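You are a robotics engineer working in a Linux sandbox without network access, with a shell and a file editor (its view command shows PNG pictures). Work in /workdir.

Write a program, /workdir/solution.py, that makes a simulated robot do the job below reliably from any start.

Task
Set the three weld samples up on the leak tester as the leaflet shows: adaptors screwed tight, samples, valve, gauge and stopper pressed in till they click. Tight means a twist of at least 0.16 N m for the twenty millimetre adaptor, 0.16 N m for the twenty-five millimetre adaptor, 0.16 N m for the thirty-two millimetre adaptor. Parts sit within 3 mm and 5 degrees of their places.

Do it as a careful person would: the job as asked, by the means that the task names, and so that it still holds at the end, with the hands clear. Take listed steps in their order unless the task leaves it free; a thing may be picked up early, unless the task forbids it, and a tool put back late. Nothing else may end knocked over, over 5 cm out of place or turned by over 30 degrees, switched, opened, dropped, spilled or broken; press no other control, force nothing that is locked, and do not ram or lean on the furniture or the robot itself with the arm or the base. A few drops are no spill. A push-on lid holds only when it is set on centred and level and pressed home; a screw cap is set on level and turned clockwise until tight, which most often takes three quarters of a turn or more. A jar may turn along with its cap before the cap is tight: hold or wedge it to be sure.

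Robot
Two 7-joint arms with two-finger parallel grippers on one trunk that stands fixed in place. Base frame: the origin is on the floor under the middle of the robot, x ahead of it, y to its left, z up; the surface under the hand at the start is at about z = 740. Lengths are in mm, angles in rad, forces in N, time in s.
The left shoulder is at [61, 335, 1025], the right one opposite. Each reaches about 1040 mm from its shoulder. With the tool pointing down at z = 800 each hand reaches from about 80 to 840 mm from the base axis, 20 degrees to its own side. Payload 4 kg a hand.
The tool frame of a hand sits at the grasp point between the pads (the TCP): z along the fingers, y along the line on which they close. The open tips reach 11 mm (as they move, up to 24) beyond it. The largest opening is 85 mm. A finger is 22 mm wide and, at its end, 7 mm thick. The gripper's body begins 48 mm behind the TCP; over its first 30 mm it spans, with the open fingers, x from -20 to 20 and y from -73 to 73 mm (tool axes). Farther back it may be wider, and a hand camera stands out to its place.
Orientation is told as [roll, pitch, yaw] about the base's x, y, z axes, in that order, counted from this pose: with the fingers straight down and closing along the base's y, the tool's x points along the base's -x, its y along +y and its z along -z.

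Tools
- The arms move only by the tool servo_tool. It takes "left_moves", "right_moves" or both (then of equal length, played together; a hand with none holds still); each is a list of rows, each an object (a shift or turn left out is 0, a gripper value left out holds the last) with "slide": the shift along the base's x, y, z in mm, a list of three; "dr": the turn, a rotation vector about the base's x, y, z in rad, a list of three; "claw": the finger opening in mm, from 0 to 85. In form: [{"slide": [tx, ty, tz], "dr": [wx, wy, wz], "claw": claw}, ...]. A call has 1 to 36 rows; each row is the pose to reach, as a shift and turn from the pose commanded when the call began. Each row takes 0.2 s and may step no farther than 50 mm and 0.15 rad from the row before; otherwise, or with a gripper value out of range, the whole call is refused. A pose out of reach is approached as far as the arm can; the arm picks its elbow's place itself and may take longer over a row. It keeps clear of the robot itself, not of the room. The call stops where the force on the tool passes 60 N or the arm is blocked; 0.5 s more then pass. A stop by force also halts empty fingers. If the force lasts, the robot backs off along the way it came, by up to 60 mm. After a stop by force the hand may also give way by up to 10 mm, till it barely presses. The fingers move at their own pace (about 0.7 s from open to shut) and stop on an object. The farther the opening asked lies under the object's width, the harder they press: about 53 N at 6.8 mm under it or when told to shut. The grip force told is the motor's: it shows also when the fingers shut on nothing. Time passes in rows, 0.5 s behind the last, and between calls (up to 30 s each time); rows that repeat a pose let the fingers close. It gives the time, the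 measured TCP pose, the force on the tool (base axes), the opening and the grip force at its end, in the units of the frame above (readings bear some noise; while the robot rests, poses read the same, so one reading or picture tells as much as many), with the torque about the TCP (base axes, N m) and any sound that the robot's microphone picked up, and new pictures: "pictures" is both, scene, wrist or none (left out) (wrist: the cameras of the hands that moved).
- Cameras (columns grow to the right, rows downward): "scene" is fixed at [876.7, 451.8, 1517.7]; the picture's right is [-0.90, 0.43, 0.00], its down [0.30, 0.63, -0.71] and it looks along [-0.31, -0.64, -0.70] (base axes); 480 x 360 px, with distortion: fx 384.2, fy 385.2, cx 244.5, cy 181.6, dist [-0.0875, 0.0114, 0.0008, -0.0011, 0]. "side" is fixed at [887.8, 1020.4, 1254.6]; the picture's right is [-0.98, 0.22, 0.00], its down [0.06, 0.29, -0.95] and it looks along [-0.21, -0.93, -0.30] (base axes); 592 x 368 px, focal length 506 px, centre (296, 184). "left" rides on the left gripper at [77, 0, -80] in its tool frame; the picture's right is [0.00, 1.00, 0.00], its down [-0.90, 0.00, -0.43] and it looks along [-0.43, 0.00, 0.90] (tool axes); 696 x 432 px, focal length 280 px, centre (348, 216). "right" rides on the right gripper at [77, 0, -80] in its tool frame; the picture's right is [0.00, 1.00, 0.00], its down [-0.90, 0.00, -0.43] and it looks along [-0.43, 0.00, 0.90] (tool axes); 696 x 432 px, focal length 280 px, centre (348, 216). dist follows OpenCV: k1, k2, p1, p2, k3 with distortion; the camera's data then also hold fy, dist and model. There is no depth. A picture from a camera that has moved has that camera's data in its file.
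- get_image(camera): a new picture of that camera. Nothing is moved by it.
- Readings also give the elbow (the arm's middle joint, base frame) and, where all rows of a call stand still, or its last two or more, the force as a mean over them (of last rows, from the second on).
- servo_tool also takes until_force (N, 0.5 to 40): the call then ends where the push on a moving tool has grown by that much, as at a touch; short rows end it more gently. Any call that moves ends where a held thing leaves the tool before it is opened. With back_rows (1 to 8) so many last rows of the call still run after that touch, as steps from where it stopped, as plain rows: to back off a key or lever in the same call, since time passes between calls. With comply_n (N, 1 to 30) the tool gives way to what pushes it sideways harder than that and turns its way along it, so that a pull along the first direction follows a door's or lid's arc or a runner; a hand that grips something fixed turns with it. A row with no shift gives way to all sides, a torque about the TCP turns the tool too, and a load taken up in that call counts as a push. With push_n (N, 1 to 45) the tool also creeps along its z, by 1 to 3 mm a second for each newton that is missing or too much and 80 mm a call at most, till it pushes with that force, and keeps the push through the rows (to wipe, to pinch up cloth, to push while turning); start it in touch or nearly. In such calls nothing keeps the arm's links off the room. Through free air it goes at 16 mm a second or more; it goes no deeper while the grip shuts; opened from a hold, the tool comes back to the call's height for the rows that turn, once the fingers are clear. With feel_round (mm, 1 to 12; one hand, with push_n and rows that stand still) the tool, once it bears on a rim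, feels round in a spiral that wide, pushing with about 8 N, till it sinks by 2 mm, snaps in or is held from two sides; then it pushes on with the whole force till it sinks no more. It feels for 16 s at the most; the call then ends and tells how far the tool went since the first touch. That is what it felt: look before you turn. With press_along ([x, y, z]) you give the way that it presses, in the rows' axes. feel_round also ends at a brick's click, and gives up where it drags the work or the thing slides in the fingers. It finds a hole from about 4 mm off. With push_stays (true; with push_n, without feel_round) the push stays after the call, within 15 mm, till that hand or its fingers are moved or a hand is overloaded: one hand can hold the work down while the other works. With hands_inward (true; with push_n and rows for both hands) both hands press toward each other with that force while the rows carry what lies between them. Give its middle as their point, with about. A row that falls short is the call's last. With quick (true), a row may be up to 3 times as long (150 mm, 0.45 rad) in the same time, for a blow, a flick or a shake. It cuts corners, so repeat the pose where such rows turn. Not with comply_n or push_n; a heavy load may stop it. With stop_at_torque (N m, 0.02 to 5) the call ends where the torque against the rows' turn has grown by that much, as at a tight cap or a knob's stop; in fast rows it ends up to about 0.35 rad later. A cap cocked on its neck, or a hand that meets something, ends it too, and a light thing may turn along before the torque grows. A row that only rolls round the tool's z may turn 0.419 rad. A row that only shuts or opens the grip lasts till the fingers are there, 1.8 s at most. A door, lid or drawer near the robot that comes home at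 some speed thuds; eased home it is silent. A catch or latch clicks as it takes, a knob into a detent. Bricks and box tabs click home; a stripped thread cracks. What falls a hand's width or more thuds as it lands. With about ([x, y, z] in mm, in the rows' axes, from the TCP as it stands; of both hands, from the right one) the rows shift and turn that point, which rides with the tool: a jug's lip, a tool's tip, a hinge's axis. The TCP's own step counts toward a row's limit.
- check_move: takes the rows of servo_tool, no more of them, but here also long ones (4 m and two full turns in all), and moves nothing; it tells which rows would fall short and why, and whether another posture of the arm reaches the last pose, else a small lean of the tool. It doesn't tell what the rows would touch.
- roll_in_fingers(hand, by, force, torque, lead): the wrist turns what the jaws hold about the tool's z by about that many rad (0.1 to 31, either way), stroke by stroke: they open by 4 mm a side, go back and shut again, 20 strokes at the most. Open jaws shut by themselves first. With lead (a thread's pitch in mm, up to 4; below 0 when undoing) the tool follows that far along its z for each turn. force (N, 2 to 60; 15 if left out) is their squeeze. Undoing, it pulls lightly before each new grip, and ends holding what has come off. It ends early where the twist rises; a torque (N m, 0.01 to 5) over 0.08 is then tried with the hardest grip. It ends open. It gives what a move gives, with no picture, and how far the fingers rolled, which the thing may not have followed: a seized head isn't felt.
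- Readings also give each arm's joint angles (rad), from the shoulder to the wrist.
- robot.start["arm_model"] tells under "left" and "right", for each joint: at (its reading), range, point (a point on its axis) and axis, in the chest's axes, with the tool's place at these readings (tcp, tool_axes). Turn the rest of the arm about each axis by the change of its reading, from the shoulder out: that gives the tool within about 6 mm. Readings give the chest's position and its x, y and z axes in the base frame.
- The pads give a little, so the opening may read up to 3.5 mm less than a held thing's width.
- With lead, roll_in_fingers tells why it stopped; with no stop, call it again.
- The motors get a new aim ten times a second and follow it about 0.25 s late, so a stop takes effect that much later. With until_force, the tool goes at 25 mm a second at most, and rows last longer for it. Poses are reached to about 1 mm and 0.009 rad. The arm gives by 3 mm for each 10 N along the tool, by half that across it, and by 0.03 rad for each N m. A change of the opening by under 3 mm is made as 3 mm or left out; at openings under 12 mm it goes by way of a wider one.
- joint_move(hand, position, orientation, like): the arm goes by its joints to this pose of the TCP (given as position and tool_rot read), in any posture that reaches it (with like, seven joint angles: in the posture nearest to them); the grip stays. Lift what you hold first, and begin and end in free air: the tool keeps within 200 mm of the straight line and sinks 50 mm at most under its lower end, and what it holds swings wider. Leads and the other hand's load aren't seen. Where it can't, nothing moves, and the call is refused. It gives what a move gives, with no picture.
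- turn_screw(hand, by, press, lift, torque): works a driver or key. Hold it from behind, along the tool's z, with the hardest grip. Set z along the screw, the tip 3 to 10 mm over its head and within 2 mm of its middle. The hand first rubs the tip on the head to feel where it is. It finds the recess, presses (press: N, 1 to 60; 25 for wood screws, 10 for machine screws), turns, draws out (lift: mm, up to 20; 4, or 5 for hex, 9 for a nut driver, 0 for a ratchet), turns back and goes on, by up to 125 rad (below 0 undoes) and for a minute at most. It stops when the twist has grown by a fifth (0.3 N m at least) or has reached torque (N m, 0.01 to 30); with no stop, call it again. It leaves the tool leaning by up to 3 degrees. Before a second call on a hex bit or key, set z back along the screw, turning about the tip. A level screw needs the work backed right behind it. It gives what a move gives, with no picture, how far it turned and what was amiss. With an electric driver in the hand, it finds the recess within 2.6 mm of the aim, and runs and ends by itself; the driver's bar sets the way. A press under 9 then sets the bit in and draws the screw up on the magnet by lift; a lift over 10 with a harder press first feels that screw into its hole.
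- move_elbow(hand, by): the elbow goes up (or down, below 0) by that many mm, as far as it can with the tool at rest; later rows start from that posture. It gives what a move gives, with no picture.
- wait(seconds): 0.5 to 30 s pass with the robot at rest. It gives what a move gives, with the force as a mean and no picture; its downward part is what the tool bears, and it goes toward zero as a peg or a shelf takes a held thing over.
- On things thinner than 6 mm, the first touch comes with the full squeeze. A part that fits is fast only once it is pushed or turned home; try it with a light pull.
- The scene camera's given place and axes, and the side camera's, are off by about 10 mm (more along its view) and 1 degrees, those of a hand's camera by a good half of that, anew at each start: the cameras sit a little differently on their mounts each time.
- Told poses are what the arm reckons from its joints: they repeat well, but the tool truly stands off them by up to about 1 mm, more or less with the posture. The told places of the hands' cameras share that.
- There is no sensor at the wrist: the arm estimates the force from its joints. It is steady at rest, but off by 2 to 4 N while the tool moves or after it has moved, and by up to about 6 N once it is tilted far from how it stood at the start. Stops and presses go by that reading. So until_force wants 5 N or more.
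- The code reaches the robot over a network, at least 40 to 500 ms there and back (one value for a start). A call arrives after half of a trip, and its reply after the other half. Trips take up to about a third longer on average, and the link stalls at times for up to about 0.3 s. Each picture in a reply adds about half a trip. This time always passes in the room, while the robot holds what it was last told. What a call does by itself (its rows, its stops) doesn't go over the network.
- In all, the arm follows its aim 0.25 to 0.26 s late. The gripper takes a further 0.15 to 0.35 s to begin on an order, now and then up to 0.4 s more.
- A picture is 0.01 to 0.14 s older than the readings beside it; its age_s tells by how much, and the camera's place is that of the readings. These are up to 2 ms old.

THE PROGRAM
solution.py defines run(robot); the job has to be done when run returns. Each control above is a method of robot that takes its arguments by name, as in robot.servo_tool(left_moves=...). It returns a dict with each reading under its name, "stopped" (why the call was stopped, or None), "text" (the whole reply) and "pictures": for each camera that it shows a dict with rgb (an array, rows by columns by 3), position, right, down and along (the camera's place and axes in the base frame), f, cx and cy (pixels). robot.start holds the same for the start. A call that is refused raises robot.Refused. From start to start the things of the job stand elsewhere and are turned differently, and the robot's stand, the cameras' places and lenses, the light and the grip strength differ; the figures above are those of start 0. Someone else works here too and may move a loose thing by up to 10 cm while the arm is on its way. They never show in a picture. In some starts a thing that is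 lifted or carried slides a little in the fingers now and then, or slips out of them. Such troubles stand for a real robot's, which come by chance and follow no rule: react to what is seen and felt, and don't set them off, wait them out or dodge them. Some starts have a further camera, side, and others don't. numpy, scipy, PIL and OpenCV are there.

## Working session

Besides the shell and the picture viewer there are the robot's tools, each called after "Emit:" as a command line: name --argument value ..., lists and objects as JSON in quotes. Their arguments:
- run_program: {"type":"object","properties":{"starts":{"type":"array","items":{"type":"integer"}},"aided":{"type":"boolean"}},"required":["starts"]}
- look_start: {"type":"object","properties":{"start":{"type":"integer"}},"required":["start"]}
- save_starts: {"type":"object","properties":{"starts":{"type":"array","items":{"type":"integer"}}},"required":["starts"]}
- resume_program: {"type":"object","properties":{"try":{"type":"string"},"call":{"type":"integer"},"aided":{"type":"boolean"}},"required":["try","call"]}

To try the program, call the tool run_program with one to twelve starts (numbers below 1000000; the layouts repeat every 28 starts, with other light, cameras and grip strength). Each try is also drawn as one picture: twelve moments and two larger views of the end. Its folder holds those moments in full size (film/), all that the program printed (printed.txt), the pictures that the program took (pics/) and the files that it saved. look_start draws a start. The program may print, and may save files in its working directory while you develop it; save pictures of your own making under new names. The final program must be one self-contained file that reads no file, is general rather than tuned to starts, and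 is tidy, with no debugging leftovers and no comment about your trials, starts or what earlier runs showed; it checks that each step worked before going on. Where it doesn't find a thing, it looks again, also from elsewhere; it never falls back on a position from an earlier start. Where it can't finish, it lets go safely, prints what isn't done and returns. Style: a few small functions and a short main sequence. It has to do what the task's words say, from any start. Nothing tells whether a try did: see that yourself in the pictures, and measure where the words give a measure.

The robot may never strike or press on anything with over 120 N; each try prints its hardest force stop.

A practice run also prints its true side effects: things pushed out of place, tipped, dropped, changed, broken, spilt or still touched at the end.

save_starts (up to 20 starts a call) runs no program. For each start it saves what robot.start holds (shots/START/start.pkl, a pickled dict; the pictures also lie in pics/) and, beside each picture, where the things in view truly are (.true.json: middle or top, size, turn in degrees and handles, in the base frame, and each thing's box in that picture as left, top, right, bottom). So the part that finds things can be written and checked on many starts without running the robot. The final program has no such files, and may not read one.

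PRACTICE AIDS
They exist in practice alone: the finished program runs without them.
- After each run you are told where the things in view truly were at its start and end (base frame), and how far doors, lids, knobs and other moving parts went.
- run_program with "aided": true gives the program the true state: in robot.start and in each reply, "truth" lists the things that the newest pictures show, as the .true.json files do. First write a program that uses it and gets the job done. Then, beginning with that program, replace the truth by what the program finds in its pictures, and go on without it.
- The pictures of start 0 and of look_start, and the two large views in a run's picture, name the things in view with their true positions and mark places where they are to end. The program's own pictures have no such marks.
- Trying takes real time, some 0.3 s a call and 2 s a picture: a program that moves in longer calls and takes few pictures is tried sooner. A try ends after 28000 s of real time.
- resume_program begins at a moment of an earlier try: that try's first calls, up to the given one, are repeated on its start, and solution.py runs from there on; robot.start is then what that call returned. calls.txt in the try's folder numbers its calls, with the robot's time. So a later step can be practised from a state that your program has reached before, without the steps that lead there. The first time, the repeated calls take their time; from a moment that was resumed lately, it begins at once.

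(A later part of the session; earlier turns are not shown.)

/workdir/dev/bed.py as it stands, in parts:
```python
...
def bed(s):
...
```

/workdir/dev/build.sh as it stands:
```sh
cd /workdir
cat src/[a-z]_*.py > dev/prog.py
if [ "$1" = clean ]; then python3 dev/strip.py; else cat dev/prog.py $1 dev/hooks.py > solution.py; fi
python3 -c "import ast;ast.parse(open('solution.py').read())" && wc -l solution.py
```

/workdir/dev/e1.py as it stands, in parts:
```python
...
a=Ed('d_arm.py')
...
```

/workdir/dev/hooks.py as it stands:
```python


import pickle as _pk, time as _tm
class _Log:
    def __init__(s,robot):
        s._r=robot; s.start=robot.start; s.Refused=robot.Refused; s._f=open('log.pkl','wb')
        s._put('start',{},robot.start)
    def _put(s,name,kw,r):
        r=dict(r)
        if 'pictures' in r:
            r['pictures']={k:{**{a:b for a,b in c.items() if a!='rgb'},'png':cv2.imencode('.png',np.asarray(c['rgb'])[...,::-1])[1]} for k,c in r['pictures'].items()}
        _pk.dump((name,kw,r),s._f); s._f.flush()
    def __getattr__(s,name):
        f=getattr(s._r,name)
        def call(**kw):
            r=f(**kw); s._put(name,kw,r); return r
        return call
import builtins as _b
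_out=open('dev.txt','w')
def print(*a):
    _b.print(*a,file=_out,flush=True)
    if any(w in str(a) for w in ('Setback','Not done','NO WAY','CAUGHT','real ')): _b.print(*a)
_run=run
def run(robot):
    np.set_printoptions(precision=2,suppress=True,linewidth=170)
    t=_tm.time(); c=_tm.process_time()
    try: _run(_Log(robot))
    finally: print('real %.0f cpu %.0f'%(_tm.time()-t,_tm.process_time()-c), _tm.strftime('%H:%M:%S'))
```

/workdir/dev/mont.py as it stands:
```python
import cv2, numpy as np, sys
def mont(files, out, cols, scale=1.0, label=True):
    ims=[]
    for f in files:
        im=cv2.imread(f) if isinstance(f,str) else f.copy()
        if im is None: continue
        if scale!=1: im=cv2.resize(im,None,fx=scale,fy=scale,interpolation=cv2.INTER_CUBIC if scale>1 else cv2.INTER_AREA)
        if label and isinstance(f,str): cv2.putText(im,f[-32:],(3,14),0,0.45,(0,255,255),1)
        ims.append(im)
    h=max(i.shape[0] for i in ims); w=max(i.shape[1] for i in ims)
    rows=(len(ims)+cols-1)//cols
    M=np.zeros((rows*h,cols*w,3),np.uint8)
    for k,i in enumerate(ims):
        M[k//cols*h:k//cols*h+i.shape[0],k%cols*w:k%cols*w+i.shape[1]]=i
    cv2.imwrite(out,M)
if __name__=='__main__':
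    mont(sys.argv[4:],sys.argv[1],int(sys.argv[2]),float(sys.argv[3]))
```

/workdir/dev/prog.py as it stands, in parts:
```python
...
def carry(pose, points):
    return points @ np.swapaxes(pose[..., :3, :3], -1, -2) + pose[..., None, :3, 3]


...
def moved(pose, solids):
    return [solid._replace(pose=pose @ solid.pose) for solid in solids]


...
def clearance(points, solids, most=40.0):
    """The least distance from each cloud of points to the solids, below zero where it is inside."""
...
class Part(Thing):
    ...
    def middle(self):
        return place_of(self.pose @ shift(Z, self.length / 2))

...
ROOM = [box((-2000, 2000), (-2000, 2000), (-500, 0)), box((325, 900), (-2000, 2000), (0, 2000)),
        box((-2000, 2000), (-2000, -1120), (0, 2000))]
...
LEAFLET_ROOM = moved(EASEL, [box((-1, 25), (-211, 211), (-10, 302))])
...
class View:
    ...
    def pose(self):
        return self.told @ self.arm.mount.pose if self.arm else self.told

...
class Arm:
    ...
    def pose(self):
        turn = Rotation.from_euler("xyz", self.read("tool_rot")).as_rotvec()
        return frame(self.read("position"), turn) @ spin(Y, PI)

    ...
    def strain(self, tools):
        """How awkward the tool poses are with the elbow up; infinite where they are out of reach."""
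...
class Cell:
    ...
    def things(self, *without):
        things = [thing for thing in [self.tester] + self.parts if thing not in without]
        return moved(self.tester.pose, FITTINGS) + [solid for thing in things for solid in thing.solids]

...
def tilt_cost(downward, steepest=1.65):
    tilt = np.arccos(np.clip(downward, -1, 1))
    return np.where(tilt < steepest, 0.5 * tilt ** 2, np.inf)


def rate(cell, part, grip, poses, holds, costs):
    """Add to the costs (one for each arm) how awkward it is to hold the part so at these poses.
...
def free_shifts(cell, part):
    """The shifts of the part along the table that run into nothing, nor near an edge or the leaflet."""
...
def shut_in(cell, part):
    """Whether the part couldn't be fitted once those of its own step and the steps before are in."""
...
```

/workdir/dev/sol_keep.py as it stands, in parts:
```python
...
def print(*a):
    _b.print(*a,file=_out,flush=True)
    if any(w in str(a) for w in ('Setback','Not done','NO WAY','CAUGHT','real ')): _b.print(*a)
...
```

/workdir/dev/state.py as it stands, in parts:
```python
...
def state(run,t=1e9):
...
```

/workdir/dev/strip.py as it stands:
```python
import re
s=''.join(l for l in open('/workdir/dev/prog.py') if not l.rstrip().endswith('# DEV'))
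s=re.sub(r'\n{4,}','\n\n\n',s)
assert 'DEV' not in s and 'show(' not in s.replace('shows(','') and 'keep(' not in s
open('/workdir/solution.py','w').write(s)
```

```bash
cd /workdir; ls runs | tail -20; ls runs/022_start9; head -60 runs/022_start9/dev.txt; cat dev/tq.py dev/state.py dev/bed.py dev/t18.py
```

```text
020_start11
020_start17
020_start19
020_start2
020_start24
020_start4
020_start5
021_start17
022_start1
022_start11
022_start12
022_start14
022_start15
022_start24
022_start4
022_start5
022_start7
022_start9
023_start11
024_start1
calls.txt
dev.txt
film
film.png
kept.pkl
log.pkl
pics
printed.txt
solution.py
calibrated left 6 0.57
  found 32 mm sample 0.3 [278.88 739.23 759.55]
  found 25 mm sample 0.55 [277.28 444.71 755.89]
  found 20 mm sample 0.63 [468.2  402.18 782.  ]
  found 32 mm adaptor 0.44 [402.75 757.97 756.  ]
  found 25 mm adaptor 0.47 [479.64 271.66 756.  ]
  found 20 mm adaptor 0.39 [271.38 525.62 756.  ]
  found valve 0.41 [241.   263.16 754.8 ]
  found gauge 0.49 [323.24 247.47 755.4 ]
  found stopper 0.5 [241.84 319.37 760.  ]
54 fit_part 25 mm adaptor left 39 0.3 [0. 0.]
  again 0.46 0.8
  descend 76.5 [-0.3   0.43 -0.06] F [1.  2.1 1.6] T 0.11 gap 47.2 0.1  
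  in hand 0.42 0.47 [-0.61  0.21  0.53] -1.7
  in hand 0.38 0.39 [ 0.45 -0.44  0.17] -0.4
  descend 89.5 [-0.14  0.43  5.74] F [2.4 0.9 0. ] T 0.01 gap 38.7 45.9 (left hand): the force on the too 
  descend 90.6 [-0.14  0.43  5.74] F [1.2 0.5 2.9] T 0.03 gap 38.7 46.4 (left hand): the force on the too 
  turn 3.42 4.6 96.3 [-0.44  0.53  4.64] F [-2.1  2.8  3.3] T 0.11 gap 38.7 46.1  
  turn 4.97 3.1 116.2 [-0.04  0.13  3.54] F [0.3 1.3 1.1] T 0.07 gap 38.4 46.0  
  turn 4.97 1.5 135.0 [-0.14  0.03  1.74] F [-2.3  3.5  1.4] T 0.01 gap 38.7 45.8  
  turn 3.01 0.5 151.2 [-0.14  1.03  0.74] F [-1.3  3.8  3. ] T 0.05 gap 38.7 45.7  
  turn 1.47 0.1 165.5 [-0.04 -0.57  0.04] F [-2.  -0.2  2.6] T 0.03 gap 38.7 46.0  
  turn 1.03 -0.3 174.8 [ 0.06  0.23 -0.36] F [1.2 2.3 2.4] T -0.21 gap 38.7 45.9 (left hand): the torque grew by t 
   twist -0.05 0.59 -0.01 
182 fit_part 32 mm adaptor left 46 0.3 [0. 0.]
  again 0.46 0.5
  descend 195.0 [-0.07  0.23 -0.24] F [0.3 0.6 1.2] T 0.01 gap 53.6 0.0  
  in hand 0.46 0.47 [ 0.1  -0.09  0.24] -1.2
  in hand 0.42 0.43 [-0.82 -0.18  0.02] 0.2
  descend 204.8 [-0.34  0.43  5.66] F [-0.1  1.6 -1.2] T 0.05 gap 45.6 46.0 (left hand): the force on the too 
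  descend 205.9 [-0.34  0.43  5.66] F [-0.2  2.1 -1.2] T 0.1 gap 45.6 46.2 (left hand): the force on the too 
  turn 2.17 5.0 209.8 [-0.64  0.43  4.76] F [-2.5  4.6  1.2] T 0.08 gap 45.6 46.4  
  turn 4.97 3.4 228.9 [ 0.56 -0.37  3.36] F [4.4 2.8 0.5] T -0.06 gap 45.6 46.1  
  turn 4.97 1.8 247.4 [ 0.76 -0.37  1.96] F [3.8 1.6 1.9] T -0.05 gap 46.1 46.5  
  turn 4.97 0.2 266.3 [ 0.46 -0.27 -0.04] F [4.  3.4 1.4] T 0.05 gap 45.6 45.9  
  turn 1.78 -0.3 281.2 [-1.44  1.13 -0.74] F [0.3 1.9 1.5] T -0.2 gap 45.6 45.0  (left hand): the torque grew by  
   twist -0.03 0.74 -0.06 
289 fit_part 20 mm adaptor left 34 0.6 [16. 16.]
  again 0.4 0.5
  descend 297.3 [-0.09  0.03 -0.48] F [0.7 2.1 1.1] T 0.23 gap 41.6 0.0  
  in hand 0.34 0.4 [-0.21  0.13 -0.11] -1.5
  in hand 0.41 0.42 [-0.61 -0.02  0.77] -0.4
  descend 305.3 [-0.22  1.1   5.72] F [ 2.8  1.6 -4.8] T 0.06 gap 33.3 45.7 (left hand): the force on the too 
  descend 306.5 [-0.12  0.9   5.72] F [1.9 1.2 0.2] T -0.04 gap 33.3 44.3 (left hand): the force on the too 
  turn 3.14 4.7 311.8 [-3.12 -4.3   4.72] F [-0.6  3.   2.7] T 0.09 gap 33.3 44.8  
  turn 4.97 3.1 331.4 [-2.22 -3.1   3.22] F [0.  5.2 2.8] T 0.1 gap 33.9 46.2  
  turn 4.96 1.6 351.5 [-2.22 -2.8   1.72] F [-1.   5.9  1.8] T -0.02 gap 33.3 45.8  
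  turn 4.97 -0.0 370.5 [-2.02 -2.9   0.32] F [2.  5.8 0.9] T 0.02 gap 33.9 45.9  
  turn 1.05 -0.4 384.7 [-2.02 -1.   -0.28] F [1.5 1.9 1.7] T -0.23 gap 33.3 46.4 (left hand): the torque grew by t 
   twist -0.09 0.92 0.01 
calibrated left 6 0.55
  seen 25 mm adaptor 0.44 [-0.08  0.43 -0.65]
  seen 32 mm adaptor 0.44 [-0.04 -0.05 -0.41]
  seen 20 mm adaptor 0.46 [-0.22 -0.08  0.01]
  found 32 mm sample 0.54 [274.17 746.4  759.53]
  found 25 mm sample 0.52 [276.94 445.08 755.87]
  found 20 mm sample 0.53 [512.31 439.55 753.56]
  found valve 0.39 [241.42 263.13 754.77]
  found gauge 0.5 [322.96 246.43 753.64]
  found stopper 0.44 [241.24 319.69 759.98]
from data import *
L=load('/workdir/runs/'+sys.argv[1]+'/log.pkl'); lo,hi=(float(x) for x in sys.argv[2:4]); key=sys.argv[4]
for k,(n,kw,r) in enumerate(L):
    h='left' if 'left_moves' in kw or kw.get('hand')=='left' else 'right'
    t=truth(r).get(key,{})
    if lo<=r['t']<=hi: print(k,r['t'],len(kw.get(h+'_moves',[])),[a[:6] for a in kw if 'moves' not in a],np.array(r[h+'_position']),'j7 %.2f'%r[h+'_joint angles'][6],np.array(r[h+'_force']),np.array(r[h+'_torque']),r[h+'_finger_gap'],(r['stopped'] or '')[11:17],r.get('heard',''),np.array(t.get('centre',[])),t.get('yaw',''),t.get('tilt',''))
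from data import *
def state(run,t=1e9):
    path=f'/workdir/runs/{run}'; L=load(path+'/log.pkl'); K=[]
    f=open(path+'/kept.pkl','rb')
    while True:
        try: K.append(pickle.load(f))
        except EOFError: break
    k=[k for k in K if k[1]<=t][-1]
    old=P.guess_bench; P.guess_bench=lambda v:k[5]; cell=Cell(Fake(L[0][2])); P.guess_bench=old
    cell.leaflet.pose=k[6]
    for p,q in zip(cell.parts,k[7]): p.pose=q
    cell.arm=[a for a in cell.arms if a.side==k[2]][0]; cell.arm.mount.pose=k[8]
    cell.link.reading=[r for n,kw,r in L if r['t']<=t][-1]; cell.by=dict(zip(KEYS,cell.parts))
    return cell,L
from data import *
class Mock(Fake):
    def __init__(s,start): s.start=start
def bed(s):
    tp,lp,pp,side,start,last=pickle.load(open(f'/workdir/dev/cells/{s}.pkl','rb'))
    old=P.guess_bench,P.View; P.guess_bench=lambda v:tp; P.View=lambda *a:None
    start=dict(start,pictures={k:None for k in('scene','left','right')}); cell=Cell(Mock(start)); P.guess_bench,P.View=old
    cell.link.reading=dict(last); cell.leaflet.pose=lp
    for p,q in zip(cell.parts,pp): p.pose=q
    if s not in (3,21): cell.parts[7].pose=cell.parts[7].pose@spin(Z,PI)
    cell.by=dict(zip(KEYS,cell.parts)); cell.key={p:k for k,p in cell.by.items()}
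    cell.arm=[a for a in cell.arms if a.side==side][0]; cell.arm.calibrated=True; cell.parked=cell.other(cell.arm)
    def setarm(arm,pose,angles):
        r=cell.link.reading; r[arm.side+'_position']=place_of(pose); r[arm.side+'_joint angles']=angles
        r[arm.side+'_tool_rot']=Rotation.from_matrix((pose@spin(Y,PI))[:3,:3]).as_euler('xyz')
    for arm in cell.arms:
        def run(path,claw=None,arm=arm):
            tr=arm.follow(arm.angles,np.r_[[arm.pose],path],[]); assert len(tr)==len(path)+1,'follow'
            setarm(arm,path[-1],tr[-1])
        def raise_elbow(arm=arm):
            a=arm.angles
            if abs(a[2])<=0.8: return
            for _ in range(60):
                tool,pts,ax=arm.forward(a); J=np.c_[np.cross(ax,place_of(tool)-pts)/1000,ax]
                n=np.linalg.svd(J.T)[2][-1]; up=sum(n[i]*np.cross(ax[i],pts[3]-pts[i])[2] for i in range(3))
                if abs(up)<8: break
                b=a+0.05*n*np.sign(up)
                if (b<arm.model['range'][:,0]+.05).any() or (b>arm.model['range'][:,1]-.05).any(): break
                a=b
            setarm(arm,arm.pose,a)
        arm.run=run; arm.raise_elbow=raise_elbow
    cell.setarm=setarm
    return cell
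def act(cell,m):
    arm,part=m.arm,m.part; pick,place=part.pose@m.hold,m.goal@m.hold
    w=arm.route(arm.pose,arm.angles,shift(Z,HOVER)@pick,cell.obstacles(),m.grip.hand)
    w=arm.route(pick,w[1],place,cell.obstacles(part),laden(m))
    up=shift(Z,60)@place; tr=arm.follow(w[1],[up,up],[]); cell.setarm(arm,*((up,tr[-1]) if tr else (place,w[1]))); part.pose=m.goal; cell.link.reading[arm.side+'_finger_gap']=m.grip.opening; cell.withdraw(arm)
def desc(cell,m):
    a,b=m.part.pose@m.hold,m.goal@m.hold
    return f"{cell.key[m.part]}{m.arm.side[0].upper()}{m.part.grips.index(m.grip) if m.grip in m.part.grips else ''}:{m.cost:.1f}({np.degrees(np.arccos(min(1,-a[2,2]))):.0f},{np.degrees(np.arccos(min(1,-b[2,2]))):.0f})"
from bed import *
import warnings; warnings.simplefilter("ignore")
P.print=lambda *a:None
for s in ([int(x) for x in sys.argv[1].split(',') if x] if ',' in sys.argv[1] else range(28)[int(sys.argv[1])::2]):
    cell=bed(s); out=f'{s:2d}'; t=time.time()
    def survey(arm): arm.calibrated=True
    cell.survey=survey; ww=cell.work_with
    def work_with(arm):
        global out
        if arm is cell.arm: return
        try: ww(arm)
        except Setback:
            out+=f' NOPARK{cell.arm.angles}'; sg=np.sign(cell.arm.shoulder[1]); cell.setarm(cell.arm,frame([270,1.3*cell.arm.shoulder[1],1090],PI*Y),np.array([-.18*sg,-.19,.22*sg,1.88,0,1.45,1.5])); cell.parked=cell.arm; cell.arm=arm
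        out+=' |'
    cell.work_with=work_with
    def fit_part(cell,m):
        global out; out+=' '+desc(cell,m); act(cell,m); m.part.done=isinstance(m.part,Adaptor); m.part.ready=not isinstance(m.part,Gauge) or m.goal[:3,0]@cell.tester.pose[:3,0]<-0.99
    def clear_part(cell,m):
        global out; out+=' CLR-'+desc(cell,m); act(cell,m)
    def drag_part(cell,m):
        global out; p=m.part; way=place_of(m.goal)-place_of(p.pose); home=p.pose
        out+=' DRAG-'+desc(cell,m)+str((way@cell.tester.pose[:3,:2]).round().astype(int)); act(cell,m)
        ac=unit(np.cross(home[:3,2],Z))*(abs(home[2,2])<.7 and not isinstance(p,Gauge)); p.pose=frame(0.85*(way-ac*(way@ac)/2))@home
    def press_part(cell,m):
        global out; out+=" P%s%.0f"%(m.arm.side[0],np.degrees(np.arccos(min(1,-(m.goal@m.hold)[2,2])))); act(cell,m); m.part.done=True
    P.fit_part,P.clear_part,P.drag_part,P.press_part=fit_part,clear_part,drag_part,press_part
    for step in cell.steps:
        try:
            if step is cell.steps[1]: make_room(cell); out+=' ;'
            do_step(cell,step)
        except Setback as e:
            todo=[p for p in step if not p.done]; out+=' STUCK:'+','.join(cell.key[p] for p in todo)
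            pickle.dump(([p.pose for p in cell.parts],cell.link.reading,cell.arm.side),open(f'cells/stuck{s}.pkl','wb'))
            for p in todo: p.pose=p.seat; p.done=True
    print(out,f'{(time.time()-t):.0f}s',flush=True)
```

```bash
cd /workdir/dev; cat data.py | head -40; python3 tq.py 022_start9 85 180 s20; ls ../runs/022_start9/pics | head -30
```

```text
import sys,glob,pickle,time,types,os; sys.path.insert(0,'/workdir/dev')
import numpy as np, cv2
from base import load, truth, SHORT
from mont import mont
import prog as P
from prog import *
np.set_printoptions(precision=2,suppress=True,linewidth=170)
KEYS='s32 s25 s20 a32 a25 a20 val gau sto'.split()
class Fake:
    class Refused(Exception): pass
    def __init__(s,start): s.start=start; s.next=None
    def servo_tool(s,**k): return s.next
def open_cell(path,bench=None):
    """cell + all views of a logged run"""
    L=load(path+'/log.pkl'); robot=Fake(L[0][2])
    if bench is not None: old=P.guess_bench; P.guess_bench=lambda v:bench
    cell=Cell(robot)
    if bench is not None: P.guess_bench=old
    views=[]; T={}
    for k,(n,kw,r) in enumerate(L):
        if 'truth' in r: T={**truth(r),**T}
        if k:
            for arm in cell.arms:
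                if arm.side in r.get('pictures',{}):
                    robot.next=r; v=cell.photo(arm); v.k=k; v.truth=truth(r); v.tool=arm.pose; v.gap=arm.gap; views.append(v)
    cell.by=dict(zip(KEYS,cell.parts))
    return cell,views,T,L
def survey_path(s): return sorted(glob.glob(f'/workdir/runs/01[0-4]_start{s}'))[-1]
def draw(v,things,others=[],scale=1,img=None,found=0):
    im=cv2.resize(v.rgb[...,::-1].copy(),None,fx=scale,fy=scale,interpolation=cv2.INTER_CUBIC) if img is None else img
    for t in things:
        if t.pose is None: continue
        pts,n,f,m,w=find_edges(v,t,others+[s for o in things if o is not t for s in o.solids],found or 2)
        for p,q,mm in zip(v.project(carry(t.pose,pts)),f,m):
            x,y=np.round((p+.5)*scale-.5).astype(int); im[y,x]=(255,0,255)
            if scale>2: cv2.circle(im,(x,y),1,(255,0,255),-1)
            if found and mm>0.2:
                x,y=np.round((q+.5)*scale-.5).astype(int); cv2.circle(im,(x,y),1 if scale>2 else 0,(0,255,255),-1)
    return im
def crop(v,im,point,size,scale):
28 86.7 15 [] [420.2 424.7 826.6] j7 0.05 [1.  0.2 2. ] [-0.11  0.04 -0.03] 38.7   [469. 402. 782.] 93.0 0
29 87.5 1 ['pictur'] [420.1 424.8 826.8] j7 0.06 [0.6 0.3 1.8] [-0.09 -0.05 -0.04] 38.7   [469. 402. 782.] 93.0 0
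30 89.5 1 ['until_'] [419.7 425.2 809.5] j7 0.04 [2.4 0.9 0. ] [-0.17  0.15  0.01] 38.7 row 1   [469. 402. 782.] 93.0 0
31 90.6 1 ['until_'] [419.7 425.2 809.5] j7 0.04 [1.2 0.5 2.9] [-0.14  0.12  0.03] 38.7 row 1   [469. 402. 782.] 93.0 0
32 96.3 25 ['stop_a'] [419.4 425.3 808.4] j7 2.85 [-2.1  2.8  3.3] [-0.31  0.05  0.11] 38.7   [469. 402. 782.] 93.0 0
33 98.3 1 [] [419.4 425.3 808.4] j7 2.85 [1.7 1.6 2.8] [-0.32  0.02  0.07] 47.2   [469. 402. 782.] 93.0 0
34 106.2 36 [] [420.7 424.6 808.4] j7 -1.10 [1.6 1.8 2.2] [-0.32  0.09 -0.01] 47.2   [469. 402. 782.] 93.0 1
35 108.4 1 [] [419.5 424.8 808.7] j7 -1.09 [-1.   2.6  2.4] [-0.16  0.23 -0.04] 38.4   [468. 402. 782.] 93.0 0
36 116.2 36 ['stop_a'] [419.8 424.9 807.3] j7 2.85 [0.3 1.3 1.1] [-0.21  0.14  0.07] 38.4   [468. 402. 782.] 93.0 0
37 117.4 1 [] [419.9 424.9 807.3] j7 2.85 [1.6 1.1 1. ] [-0.19  0.12  0.06] 46.7   [468. 402. 782.] 93.0 0
38 125.2 36 [] [420.2 425.1 806.9] j7 -1.11 [1.1 1.1 2.6] [-0.19  0.13 -0.06] 46.7   [469. 402. 782.] 95.0 0
39 127.2 1 [] [419.4 425.5 806.7] j7 -1.11 [-2.   2.1  3.2] [-0.22  0.07 -0.06] 38.7   [469. 402. 782.] 95.0 0
40 135.0 36 ['stop_a'] [419.7 424.8 805.5] j7 2.83 [-2.3  3.5  1.4] [-0.17 -0.08  0.01] 38.7   [469. 402. 782.] 95.0 0
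41 136.2 1 [] [420.7 424.5 804.9] j7 2.83 [0.2 0.8 1.2] [-0.1  -0.06  0.08] 47.2   [469. 402. 782.] 95.0 0
42 144.1 36 [] [420.8 425.3 805.3] j7 -1.12 [1.6 2.4 1.8] [-0.5   0.09  0.  ] 47.2   [513. 439. 754.] -171.0 88
43 146.2 1 [] [419.3 424.5 805.4] j7 -1.13 [-0.5  3.3  2.2] [-0.55  0.36 -0.02] 38.7   [513. 439. 754.] -171.0 88
44 151.2 22 ['stop_a'] [419.7 425.8 804.5] j7 1.12 [-1.3  3.8  3. ] [-0.27 -0.15  0.05] 38.7   [513. 439. 754.] -171.0 88
45 152.4 1 [] [420.3 424.8 804.7] j7 1.12 [1.7 2.5 2.4] [-0.4   0.21 -0.03] 47.2   [513. 439. 754.] -171.0 88
46 160.3 36 [] [420.6 424.7 804.2] j7 -2.55 [0.7 1.  1.1] [-0.26  0.03 -0.05] 47.2   [513. 439. 754.] -171.0 88
47 162.2 1 [] [420.9 425.8 804.1] j7 -2.56 [1.2 4.2 0.8] [-0.17  0.01 -0.08] 38.7   [513. 439. 754.] -171.0 88
48 165.5 11 ['stop_a'] [419.8 424.2 803.8] j7 -1.48 [-2.  -0.2  2.6] [-0.1  -0.14  0.03] 38.7   [513. 439. 754.] -171.0 88
49 166.7 1 [] [420.8 424.8 803.8] j7 -1.48 [0.  1.  2.6] [-0.11 -0.14 -0.05] 47.2   [513. 439. 754.] -171.0 88
50 170.1 13 [] [420.5 424.4 803.5] j7 -2.75 [3.4 1.7 2.9] [-0.29  0.35 -0.02] 47.2   [513. 439. 754.] -171.0 88
51 172.0 1 [] [419.9 425.7 803.7] j7 -2.76 [1.5 4.3 3.1] [-0.31  0.24 -0.05] 38.7   [513. 439. 754.] -171.0 88
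52 174.8 13 ['stop_a'] [419.9 425.  803.4] j7 -2.00 [1.2 2.3 2.4] [-0.26  0.09 -0.21] 38.7 row 9   [513. 439. 754.] -171.0 88
53 175.6 1 [] [419.7 425.1 803.3] j7 -1.97 [0.6 2.1 1.9] [-0.35  0.02  0.59] 38.7   [513. 439. 754.] -171.0 88
54 177.0 1 [] [419.9 424.8 803.3] j7 -1.96 [0.3 2.2 2. ] [-0.34  0.02 -0.01] 47.7   [513. 439. 754.] -171.0 88
55 179.1 1 ['until_'] [419.8 425.3 838.6] j7 -2.00 [0.1 1.1 1.9] [-0.27 -0.05 -0.19] 47.7   [513. 439. 754.] -171.0 88
000_left.json
000_left.png
000_right.json
000_right.png
000_scene.json
000_scene.png
000_side.json
000_side.png
010_left.json
010_left.png
013_left.json
013_left.png
017_left.json
017_left.png
019_left.json
019_left.png
025_left.json
025_left.png
027_left.json
027_left.png
031_left.json
031_left.png
036_left.json
036_left.png
040_left.json
040_left.png
080_left.json
080_left.png
085_left.json
085_left.png
```

```bash
cd /workdir/dev; sed -n 60,140p ../runs/022_start9/dev.txt | cut -c1-150
```

```text
  found stopper 0.44 [241.24 319.69 759.98]
426 clear_part gauge left 34 2.3 [22. 21.]
  again 0.29 3.6
  descend 451.4 [-0.01  1.    0.17] F [-0.1  1.1  1.7] T 0.04 gap 41.6 0.1  
  in hand 0.13 0.22 [ 0.7   0.29 -2.66] -0.8
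  in hand 0.23 0.22 [0.72 0.5  0.13] 1.8
  descend 460.9 [-0.66 -0.38  1.64] F [1.2 2.4 4.2] T 0.11 gap 34.4 46.4  
  descend 461.8 [-0.66 -0.38  1.64] F [1.1 2.5 4. ] T 0.11 gap 34.4 46.0  
469 clear_part valve left 29 4.8 [46. 46.]
  again 0.33 0.6
  descend 482.3 [ 0.71 -0.05  1.32] F [1.8 1.4 0.7] T 0.06 gap 37.1 0.0  
  in hand 0.24 0.36 [-1.08 -0.52  2.78] -1.0
  in hand 0.42 0.43 [ 0.59  0.06 -0.18] -0.9
  descend 498.7 [-0.2  -0.35  4.02] F [-0.1  1.   2.2] T -0.16 gap 29.1 45.7 (left hand): the force on the too 
  descend 499.8 [-0.5  -0.15  4.02] F [-0.6  1.8  1.2] T -0.19 gap 29.1 46.5 (left hand): the force on the too 
509 fit_part 25 mm sample left 34 1.1 [26. 60.]
  again 0.53 0.6
  descend 518.6 [-0.39  0.34  0.13] F [0.8 2.1 0.7] T 0.24 gap 41.6 0.0  
  in hand 0.44 0.52 [-0.96 -0.59  1.46] 0.2
  in hand 0.54 0.57 [ 1.02  0.62 -0.12] -0.9
  descend 530.9 [-0.42 -0.1   1.55] F [2.  2.8 4.3] T -0.21 gap 33.6 36.4  
  descend 531.7 [-0.42 -0.1   1.55] F [1.8 2.9 4.5] T -0.18 gap 33.6 36.6  
  push 15 533.9 [419.4 441.3 870.4] F [ 0.5  4.4 15. ] T -0.22 gap 33.6 36.6  
  push 2 536.1 [419.4 441.  870.8] F [2.5 2.1 1.6] T -0.23 gap 33.6 36.4  
  seated 536.1 [-0.42 -0.1   1.65] F [2.5 2.1 1.6] T -0.23 gap 33.6 36.4  
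543 press_part 25 mm sample left 23.0 0.0 [0. 0.]
  descend 553.2 [-0.65 -0.62  0.91] F [2.2 2.8 3.6] T 0.04 gap 23.7 0.5 (left hand): the force on the too 
  push 30 556.4 [420.2 425.4 907.5] F [-4.4  2.  27.4] T 0.0 gap 20.8 2.1  snap
  pressed 556.4 [ 0.35  0.18 -0.69] F [-4.4  2.  27.4] T 0.0 gap 20.8 2.1  snap
563 fit_part 32 mm sample left 41 0.7 [45. 40.]
  again 0.6 1.6
  descend 571.6 [ 0.27 -0.11  0.11] F [1.4 1.  0.9] T 0.02 gap 49.3 0.0  
  in hand 0.51 0.54 [-1.47 -0.03  1.79] 0.8
  in hand 0.39 0.59 [-0.2  -0.31  1.98] 1.3
  in hand 0.59 0.59 [-0.14  0.12 -0.2 ] 0.2
  descend 586.1 [ 0.45 -0.36  0.83] F [0.6 0.  4.7] T 0.0 gap 41.3 45.6  
  push 15 588.4 [423.  325.  871.2] F [-0.2 -0.7 13.3] T 0.0 gap 41.3 45.8  
  push 2 590.6 [422.9 325.2 872.5] F [0.3 0.1 2. ] T 0.03 gap 41.3 46.5  
  seated 590.6 [ 0.55 -0.16  1.83] F [0.3 0.1 2. ] T 0.03 gap 41.3 46.5  
597 press_part 32 mm sample left 30.0 0.0 [0. 0.]
  descend 608.1 [ 0.09 -0.52  0.9 ] F [0.2 1.5 2.2] T 0.12 gap 30.1 0.1 (left hand): the force on the too 
  push 30 610.3 [420.6 334.6 900.9] F [-3.7  1.1 29.6] T 0.09 gap 30.7 3.7  snap
  pressed 610.3 [ 0.59 -0.62 -0.8 ] F [-3.7  1.1 29.6] T 0.09 gap 30.7 3.7  snap
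Setback at 616 s: found no way to take the 20 mm sample
calibrated left 6 0.58
  seen 25 mm sample 0.59 [-0.06  0.32 -0.33]
  seen 32 mm sample 0.56 [ 0.2  -0.14 -0.7 ]
  seen 20 mm adaptor 0.41 [ 0.06  0.3  -0.06]
  found 20 mm sample 0.54 [512.29 439.95 753.57]
  found valve 0.49 [332.42 314.74 754.78]
  found gauge 0.42 [269.75 555.56 755.38]
  found stopper 0.55 [241.82 319.82 759.98]
Setback at 657 s: found no way to take the 20 mm sample
calibrated left 6 0.54
  seen 25 mm sample 0.66 [-0.09  0.31 -1.24]
  seen 32 mm sample 0.56 [-0.01  0.28 -0.69]
  seen 20 mm adaptor 0.44 [0.03 0.06 0.03]
  found 20 mm sample 0.57 [512.32 439.32 753.55]
  found valve 0.49 [332.38 315.1  754.76]
  found gauge 0.4 [269.99 554.77 755.36]
  found stopper 0.5 [241.64 320.06 759.97]
Setback at 709 s: found no way to take the 20 mm sample
calibrated left 6 0.58
  seen 25 mm sample 0.58 [-0.18 -0.23 -0.21]
  seen 32 mm sample 0.61 [ 0.1  -0.1   0.04]
  seen 20 mm adaptor 0.42 [ 0.12  0.43 -0.58]
  found 20 mm sample 0.55 [512.23 439.82 753.53]
  found valve 0.43 [332.1  314.33 754.74]
  found gauge 0.41 [269.18 554.99 752.87]
  found stopper 0.5 [241.35 319.5  759.95]
Setback at 776 s: found no way to take the 20 mm sample
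calibrated left 6 0.54
  seen 25 mm sample 0.56 [ 0.06  0.53 -0.45]
  seen 32 mm sample 0.55 [-0.21  0.38 -0.71]
  seen 20 mm adaptor 0.44 [0.02 0.3  0.13]
  found 20 mm sample 0.56 [512.64 439.74 753.52]
  found valve 0.5 [332.43 315.09 754.73]
  found gauge 0.4 [271.06 555.16 755.33]
  found stopper 0.46 [241.69 320.24 759.94]
Setback at 822 s: found no way to take the 20 mm sample
calibrated left 6 0.58
```

```bash
cd /workdir/dev; cat > t40.py <<'EOF'
from bed import *
for s in range(28):
    cell=bed(s); out=f'{s:2d} '
    for k,p in cell.by.items():
        if abs(p.pose[2,2])>0.7 and p.length>45:
            u,v,_=carry(inv(cell.tester.pose),p.middle[None])[0]
            d=min(np.hypot(u,v-a) for a in (-90,0,90))
            out+=f' {k}{"^" if p.pose[2,2]>0 else "v"}({u:.0f},{v:.0f}) d{d:.0f}'
    print(out)
EOF
python3 t40.py
```

```text
 0 
 1 
 2 
 3 
 4 
 5 
 6 
 7 
 8 
 9  s20^(49,-23) d54
10 
11 
12 
13 
14 
15 
16 
17 
18 
19 
20 
21 
22 
23 
24 
25 
26 
27 
```

```bash
cd /workdir/dev; sh build.sh; cat > t41.py <<'EOF'
from state import *
cell,L=state('022_start9',452)
cell.link.reading=[r for n,kw,r in L if r['t']<=426][-1]
cell.arm.calibrated=True
for k in ('a32','a25','a20'): cell.by[k].done=True
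p=cell.by['s20']
print(carry(inv(cell.tester.pose)@p.pose,np.outer([0,p.length],Z)), (inv(cell.tester.pose)@cell.leaflet.pose)[:3,3])
print('leaf clearance',clearance(carry(p.pose,p.skin),cell.leaflet.solids))
print('shut',shut_in(cell,p))
for f in (plan_fitting,plan_clearing,plan_dragging):
    t=time.time(); m=f(cell,p); print(f.__name__, m and (m.cost,m.arm.side), time.time()-t)
for grip in p.grips:
    fingers=grip.holds[:,:3,2]; picking=grip.costs+tilt_cost(-fingers@p.pose[2,:3],1.1)
    poses=np.broadcast_to(p.pose,grip.holds.shape)
    picks,costs=rate(cell,p,grip,poses,grip.holds,picking[:,None]); print(grip.width,len(picks),np.isfinite(picking).sum())
    tools=p.pose@grip.holds[np.isfinite(picking)]
    for name,ob in (('things',cell.things(p)),('room',moved(cell.tester.pose,ROOM)),('leaf',moved(cell.leaflet.pose,LEAFLET_ROOM))):
        f=clearance(carry(tools,grip.fingers),ob,7); b=clearance(carry(tools,grip.body),ob,25); print(' ',name,(f>1.5).sum(),(b>6).sum(),((f>1.5)&(b>6)).sum())
    print('  strain',[np.isfinite(a.strain(tools)).sum() for a in cell.arms])
print(len(free_shifts(cell,p)))
EOF
python3 t41.py
```

```text
1520 solution.py
[[ 96.84 -27.46   9.95]
 [ 88.14  55.78  17.21]] [200.25   5.28   0.02]
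leaf clearance -0.9302368
shut True
plan_fitting None 0.04936337471008301
plan_clearing None 0.31018877029418945
plan_dragging None 0.20144963264465332
29 0 2446
  things 2278 1383 1345
  room 356 1355 336
  leaf 200 680 200
  strain [np.int64(2008), np.int64(238)]
20 0 2676
  things 602 1792 484
  room 216 1507 210
  leaf 106 762 106
  strain [np.int64(2098), np.int64(432)]
92
```

```bash
cd /workdir/dev; cat ed.py; cat x1.py; for s in 7 24; do echo == $s; grep -n -A14 -E "fit_part (stopper|valve)" ../runs/022_start$s/dev.txt | cut -c1-170 | head -90; done
```

```text
class Ed:
    def __init__(s,p): s.p='/workdir/src/'+p; s.s=open(s.p).read()
    def sub(s,a,b):
        assert s.s.count(a)==1,(s.s.count(a),a); s.s=s.s.replace(a,b); s.save(); return s
    def cut(s,a,z,b):
        i=s.s.index(a); j=s.s.index(z,i+1) if z else len(s.s); s.s=s.s[:i]+b+s.s[j:]; s.save(); return s
    def save(s): open(s.p,'w').write(s.s)
def run(robot):
    cell=resumed(robot,['022_start1','022_start11','022_start12']); cell.watch='val'
    p=cell.by['val']; p.centre(0); p.done=False; p.ready=True
    for _ in range(2):
        if not p.done: attempt(cell,p,plan_pressing,press_part)
    cell.arm.servo([{}]*3); show('end',cell.arm)
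== 7
169:1032 fit_part valve right 30 2.7 [ 1. 90.]
170-  again 0.52 2.2
171-  descend 1040.3 [ 0.04  0.36 -0.56] F [-1.7  0.2 -0.1] T -0.01 gap 38.0 0.1  
172-  in hand 0.5 0.57 [0.13 0.16 0.2 ] -1.6
173-Setback at 1045 s: the right hand fell short: stopped in row 4 (right hand): the held thing left the tool; the commanded pose is now the measured one
174-calibrated right 6 0.63
175-  seen gauge 0.23 [-0.86  0.44 -0.39]
176-  seen 32 mm sample 0.62 [ 2.08  0.19 -0.97]
177-  seen 20 mm sample 0.57 [ 2.11  0.61 -0.64]
178-  found valve 0.44 [ 601.17 -169.37  754.69]
179-  found stopper 0.47 [417.81 -17.5  759.9 ]
180:1088 fit_part valve right 30 3.1 [ 1. 90.]
181-  again 0.42 1.2
182-  descend 1102.4 [ 0.11  0.11 -0.03] F [-0.3 -0.2  1.7] T 0.05 gap 38.0 0.0  
183-  in hand 0.32 0.38 [-2.17 -0.55  3.83] -1.1
184-  in hand 0.17 0.3 [0.74 0.01 0.62] 2.1
185-  in hand 0.31 0.3 [-0.   -0.15 -0.03] -0.6
186-  descend 1121.2 [0.22 0.19 4.74] F [ 1.5 -2.4  4.6] T 0.24 gap 30.0 46.5  
187-  descend 1122.3 [0.22 0.19 4.74] F [ 1.7 -2.3  4.8] T 0.22 gap 30.0 46.3  
188-  push 15 1124.8 [714.2  77.1 915.6] F [ 0.4 -2.8 14.2] T 0.04 gap 30.0 46.3  
189-  push 2 1127.3 [714.3  76.2 916. ] F [ 4.8 -0.2  1. ] T 0.25 gap 30.0 46.4  
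190-  seated 1127.3 [0.42 0.09 1.34] F [ 4.8 -0.2  1. ] T 0.25 gap 30.0 46.4  
191-1143 press_part valve left 19.0 0.4 [17. 17.]
192-  descend 1151.7 [0.19 0.34 4.29] F [-1.5  1.8  3.1] T 0.05 gap 19.2 0.2  
193-  descend 1152.8 [0.19 0.34 4.29] F [-1.5  1.8  3.2] T 0.06 gap 19.2 0.1  
194-  push 30 1155.3 [736.7  65.6 944.9] F [-7.2  4.5 29.5] T -0.03 gap 19.6 2.7  snap
--
196:1164 fit_part stopper left 30 1.1 [8. 8.]
197-  again 0.37 2.1
198-  descend 1174.4 [ 0.19 -0.41 -1.74] F [-0.9  0.3  0. ] T 0.03 gap 38.0 0.0  
199-  in hand 0.16 0.18 [-1.22 -0.36  1.88] -3.7
200-  in hand 0.21 0.34 [ 0.46  0.01 -2.42] 6.0
201-  in hand 0.34 0.34 [ 0.62 -0.12 -0.44] -0.0
202-  descend 1191.2 [ 0.89 -0.36 11.75] F [-2.2 -0.1 -2.5] T -0.12 gap 32.0 48.9 (left hand): the force on the too 
203-  descend 1192.7 [ 0.39 -0.06 11.75] F [-2.  -0.7 -1.6] T -0.04 gap 32.0 48.5 (left hand): the force on the too 
204-  feel 1202.1 [7.49 0.24 4.65] F [-1.9  0.7 -2.1] T 0.11 gap 32.0 48.8 (left hand): it sank and bears ag 
205-  push 15 1204.6 [607.7 -60.3 922.6] F [-6.   3.8 13.9] T 0.13 gap 32.0 49.2  
206-  push 2 1207.1 [607.7 -60.4 922.6] F [-3.1  1.4  1.5] T 0.14 gap 32.0 48.9  
207-  seated 1207.1 [7.49 0.24 4.55] F [-3.1  1.4  1.5] T 0.14 gap 32.0 48.9  
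208-1215 press_part stopper left 19.0 0.1 [9. 9.]
209-  descend 1222.1 [-0.31 -1.19  5.49] F [-1.9 -0.7  0.3] T 0.11 gap 19.2 0.5 (left hand): the force on the too 
210-  descend 1223.2 [-0.11 -0.49  5.59] F [-3.6 -1.3  6.3] T 0.06 gap 19.6 0.2  
--
258:1652 fit_part stopper left 30 1.1 [8. 8.]
259-  descend 1663.8 [ 0.41 -0.03  0.02] F [-0.5  1.3 -0.9] T 0.08 gap 37.6 0.1  
260-  push 15 1667.8 [600.9 -60.7 920.7] F [-4.5  4.8 14.1] T 0.03 gap 31.6 49.8  
261-  push 2 1670.3 [601.  -60.7 920.8] F [-1.1  2.1  2. ] T 0.04 gap 31.6 48.8  
262-  seated 1670.3 [ 0.41 -0.05  0.31] F [-1.1  2.1  2. ] T 0.04 gap 31.6 48.8  
263-1678 press_part stopper left 19.0 0.1 [9. 9.]
264-  descend 1684.4 [-0.01 -0.09  1.09] F [-1.8  0.   2.9] T 0.14 gap 19.2 0.0  
265-  push 30 1686.9 [610.2 -62.3 932.6] F [-8.7  6.  29.3] T -0.11 gap 19.6 3.0  snap
266-  pressed 1686.9 [-0.11 -0.39 -0.11] F [-8.7  6.  29.3] T -0.11 gap 19.6 3.0  snap
267-calibrated left 6 0.56
268-  seen gauge 0.19 [-1.66  1.12 -0.15]
269-  seen valve 0.38 [-0.3   0.51 -1.35]
270-  seen stopper 0.35 [ 0.4   0.57 -0.17]
271-real 1259 cpu 100 22:47:39
== 24
172:918 fit_part valve left 30 2.2 [29. 60.]
173-  again 0.28 0.8
174-  descend 929.5 [-0.12 -0.22 -0.6 ] F [0.5 0.  2.2] T 0.2 gap 38.1 0.0  
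175-  in hand 0.28 0.23 [-0.56 -0.22 -0.35] 2.1
176-  in hand 0.17 0.27 [1.98 0.75 1.46] -7.4
177-  in hand 0.29 0.3 [ 0.83 -0.13 -0.72] -1.4
178-  descend 946.5 [ 0.07 -1.05  8.76] F [ 0.4 -0.7  1.1] T 0.12 gap 29.2 35.5 (left hand): the force on the too 
179-  descend 947.5 [ 0.37 -0.15  8.66] F [ 0.7  0.6 -0.2] T 0.16 gap 29.2 36.2 (left hand): the force on the too 
180-  feel 964.7 [-5.63 -2.75  5.56] F [ 6.6 -2.4  9.1] T 0.2 gap 29.6 36.2  
181-  push 15 966.9 [460.1 478.6 931.3] F [ 6.4 -2.6 14.4] T 0.22 gap 29.6 36.3  
182-  push 2 969.1 [457.  480.8 931.8] F [ 0.9 -0.2  0.2] T 0.26 gap 29.6 35.8  
183-  seated 969.1 [-8.83 -0.35  6.06] F [ 0.9 -0.2  0.2] T 0.26 gap 29.6 35.8  
184-975 press_part valve left 19.0 0.0 [0. 0.]
185-  descend 986.2 [ 0.   -0.44 -0.62] F [ 0.  -0.2 -0.4] T 0.2 gap 19.6 0.1  
186-  push 30 988.4 [470.3 465.7 896.5] F [-0.6 -0.8  4.1] T 0.19 gap 19.6 0.2  
--
195:1037 fit_part valve left 30 2.5 [ 1. 90.]
196-  again 0.43 0.9
197-  descend 1051.8 [0.45 0.17 0.26] F [-0.1  0.2  1.8] T -0.01 gap 38.1 0.1  
198-  in hand 0.38 0.46 [ 0.03 -0.01  1.96] -1.7
199-  in hand 0.38 0.52 [-2.05  0.11  0.81] -0.5
200-  in hand 0.52 0.53 [-0.26  0.13 -0.3 ] 0.1
201-  descend 1069.0 [-0.04 -0.52  3.63] F [ 0.5 -1.1 -1.1] T 0.7 gap 29.6 36.2 (left hand): the force on the too 
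202-  descend 1070.2 [-0.04 -0.32  3.73] F [-0.1 -0.9 -1.1] T 0.59 gap 29.6 35.7 (left hand): the force on the too 
203-  push 15 1072.4 [457.  479.2 916.1] F [-1.  -0.7 15. ] T 0.68 gap 29.6 36.8  
204-  push 2 1074.6 [457.1 479.4 916.4] F [ 1.8 -3.7  2.2] T 0.6 gap 29.2 36.0  
205-  seated 1074.6 [ 0.06 -0.22  0.43] F [ 1.8 -3.7  2.2] T 0.6 gap 29.2 36.0  
206-1085 press_part valve left 19.0 0.0 [0. 0.]
207-  descend 1090.8 [0.3  0.06 4.38] F [ 0.8 -0.7  2.1] T 0.09 gap 19.6 0.1 (left hand): the force on the too 
208-  descend 1091.9 [0.5  0.16 4.28] F [ 0.9 -1.2  2. ] T 0.07 gap 19.6 0.1 (left hand): the force on the too 
209-  push 30 1094.6 [471.3 465.7 942.5] F [-5.6 -0.7 30.5] T 0.04 gap 18.1 5.1  snap
--
211:1102 fit_part stopper left 30 0.8 [0. 0.]
212-  again 0.35 0.5
213-  descend 1109.7 [-0.17  0.35  0.17] F [ 1.2 -0.3  0.3] T 0.09 gap 38.1 0.1  
214-  in hand 0.17 0.31 [2.05 0.09 0.72] -3.1
215-  in hand 0.3 0.32 [ 0.45  0.49 -0.03] -0.4
216-  descend 1126.0 [ 0.04 -0.44  1.05] F [-1.7 -0.7  3.9] T 0.02 gap 31.4 48.0  
217-  push 15 1128.2 [471.3 285.3 917.6] F [-4.4 -0.3 15.2] T 0.03 gap 31.4 47.9  
218-  push 2 1130.3 [471.2 285.2 917.7] F [-0.9 -0.6  3.2] T 0.02 gap 31.4 48.1  
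219-  seated 1130.3 [-0.06 -0.54  1.05] F [-0.9 -0.6  3.2] T 0.02 gap 31.4 48.1  
220-1137 press_part stopper left 19.0 0.0 [0. 0.]
221-  descend 1143.4 [0.14 0.76 1.28] F [ 0.2 -0.2  1.2] T 0.06 gap 19.2 0.0 (left hand): the force on the too 
222-  push 30 1145.6 [471.4 286.4 931.2] F [-6.9  0.7 30.4] T 0.17 gap 19.6 2.8  snap
223-  pressed 1145.6 [ 0.14  0.66 -0.12] F [-6.9  0.7 30.4] T 0.17 gap 19.6 2.8  snap
224-calibrated left 6 0.54
225-  seen gauge 0.25 [-0.94 -0.24 -0.55]
```

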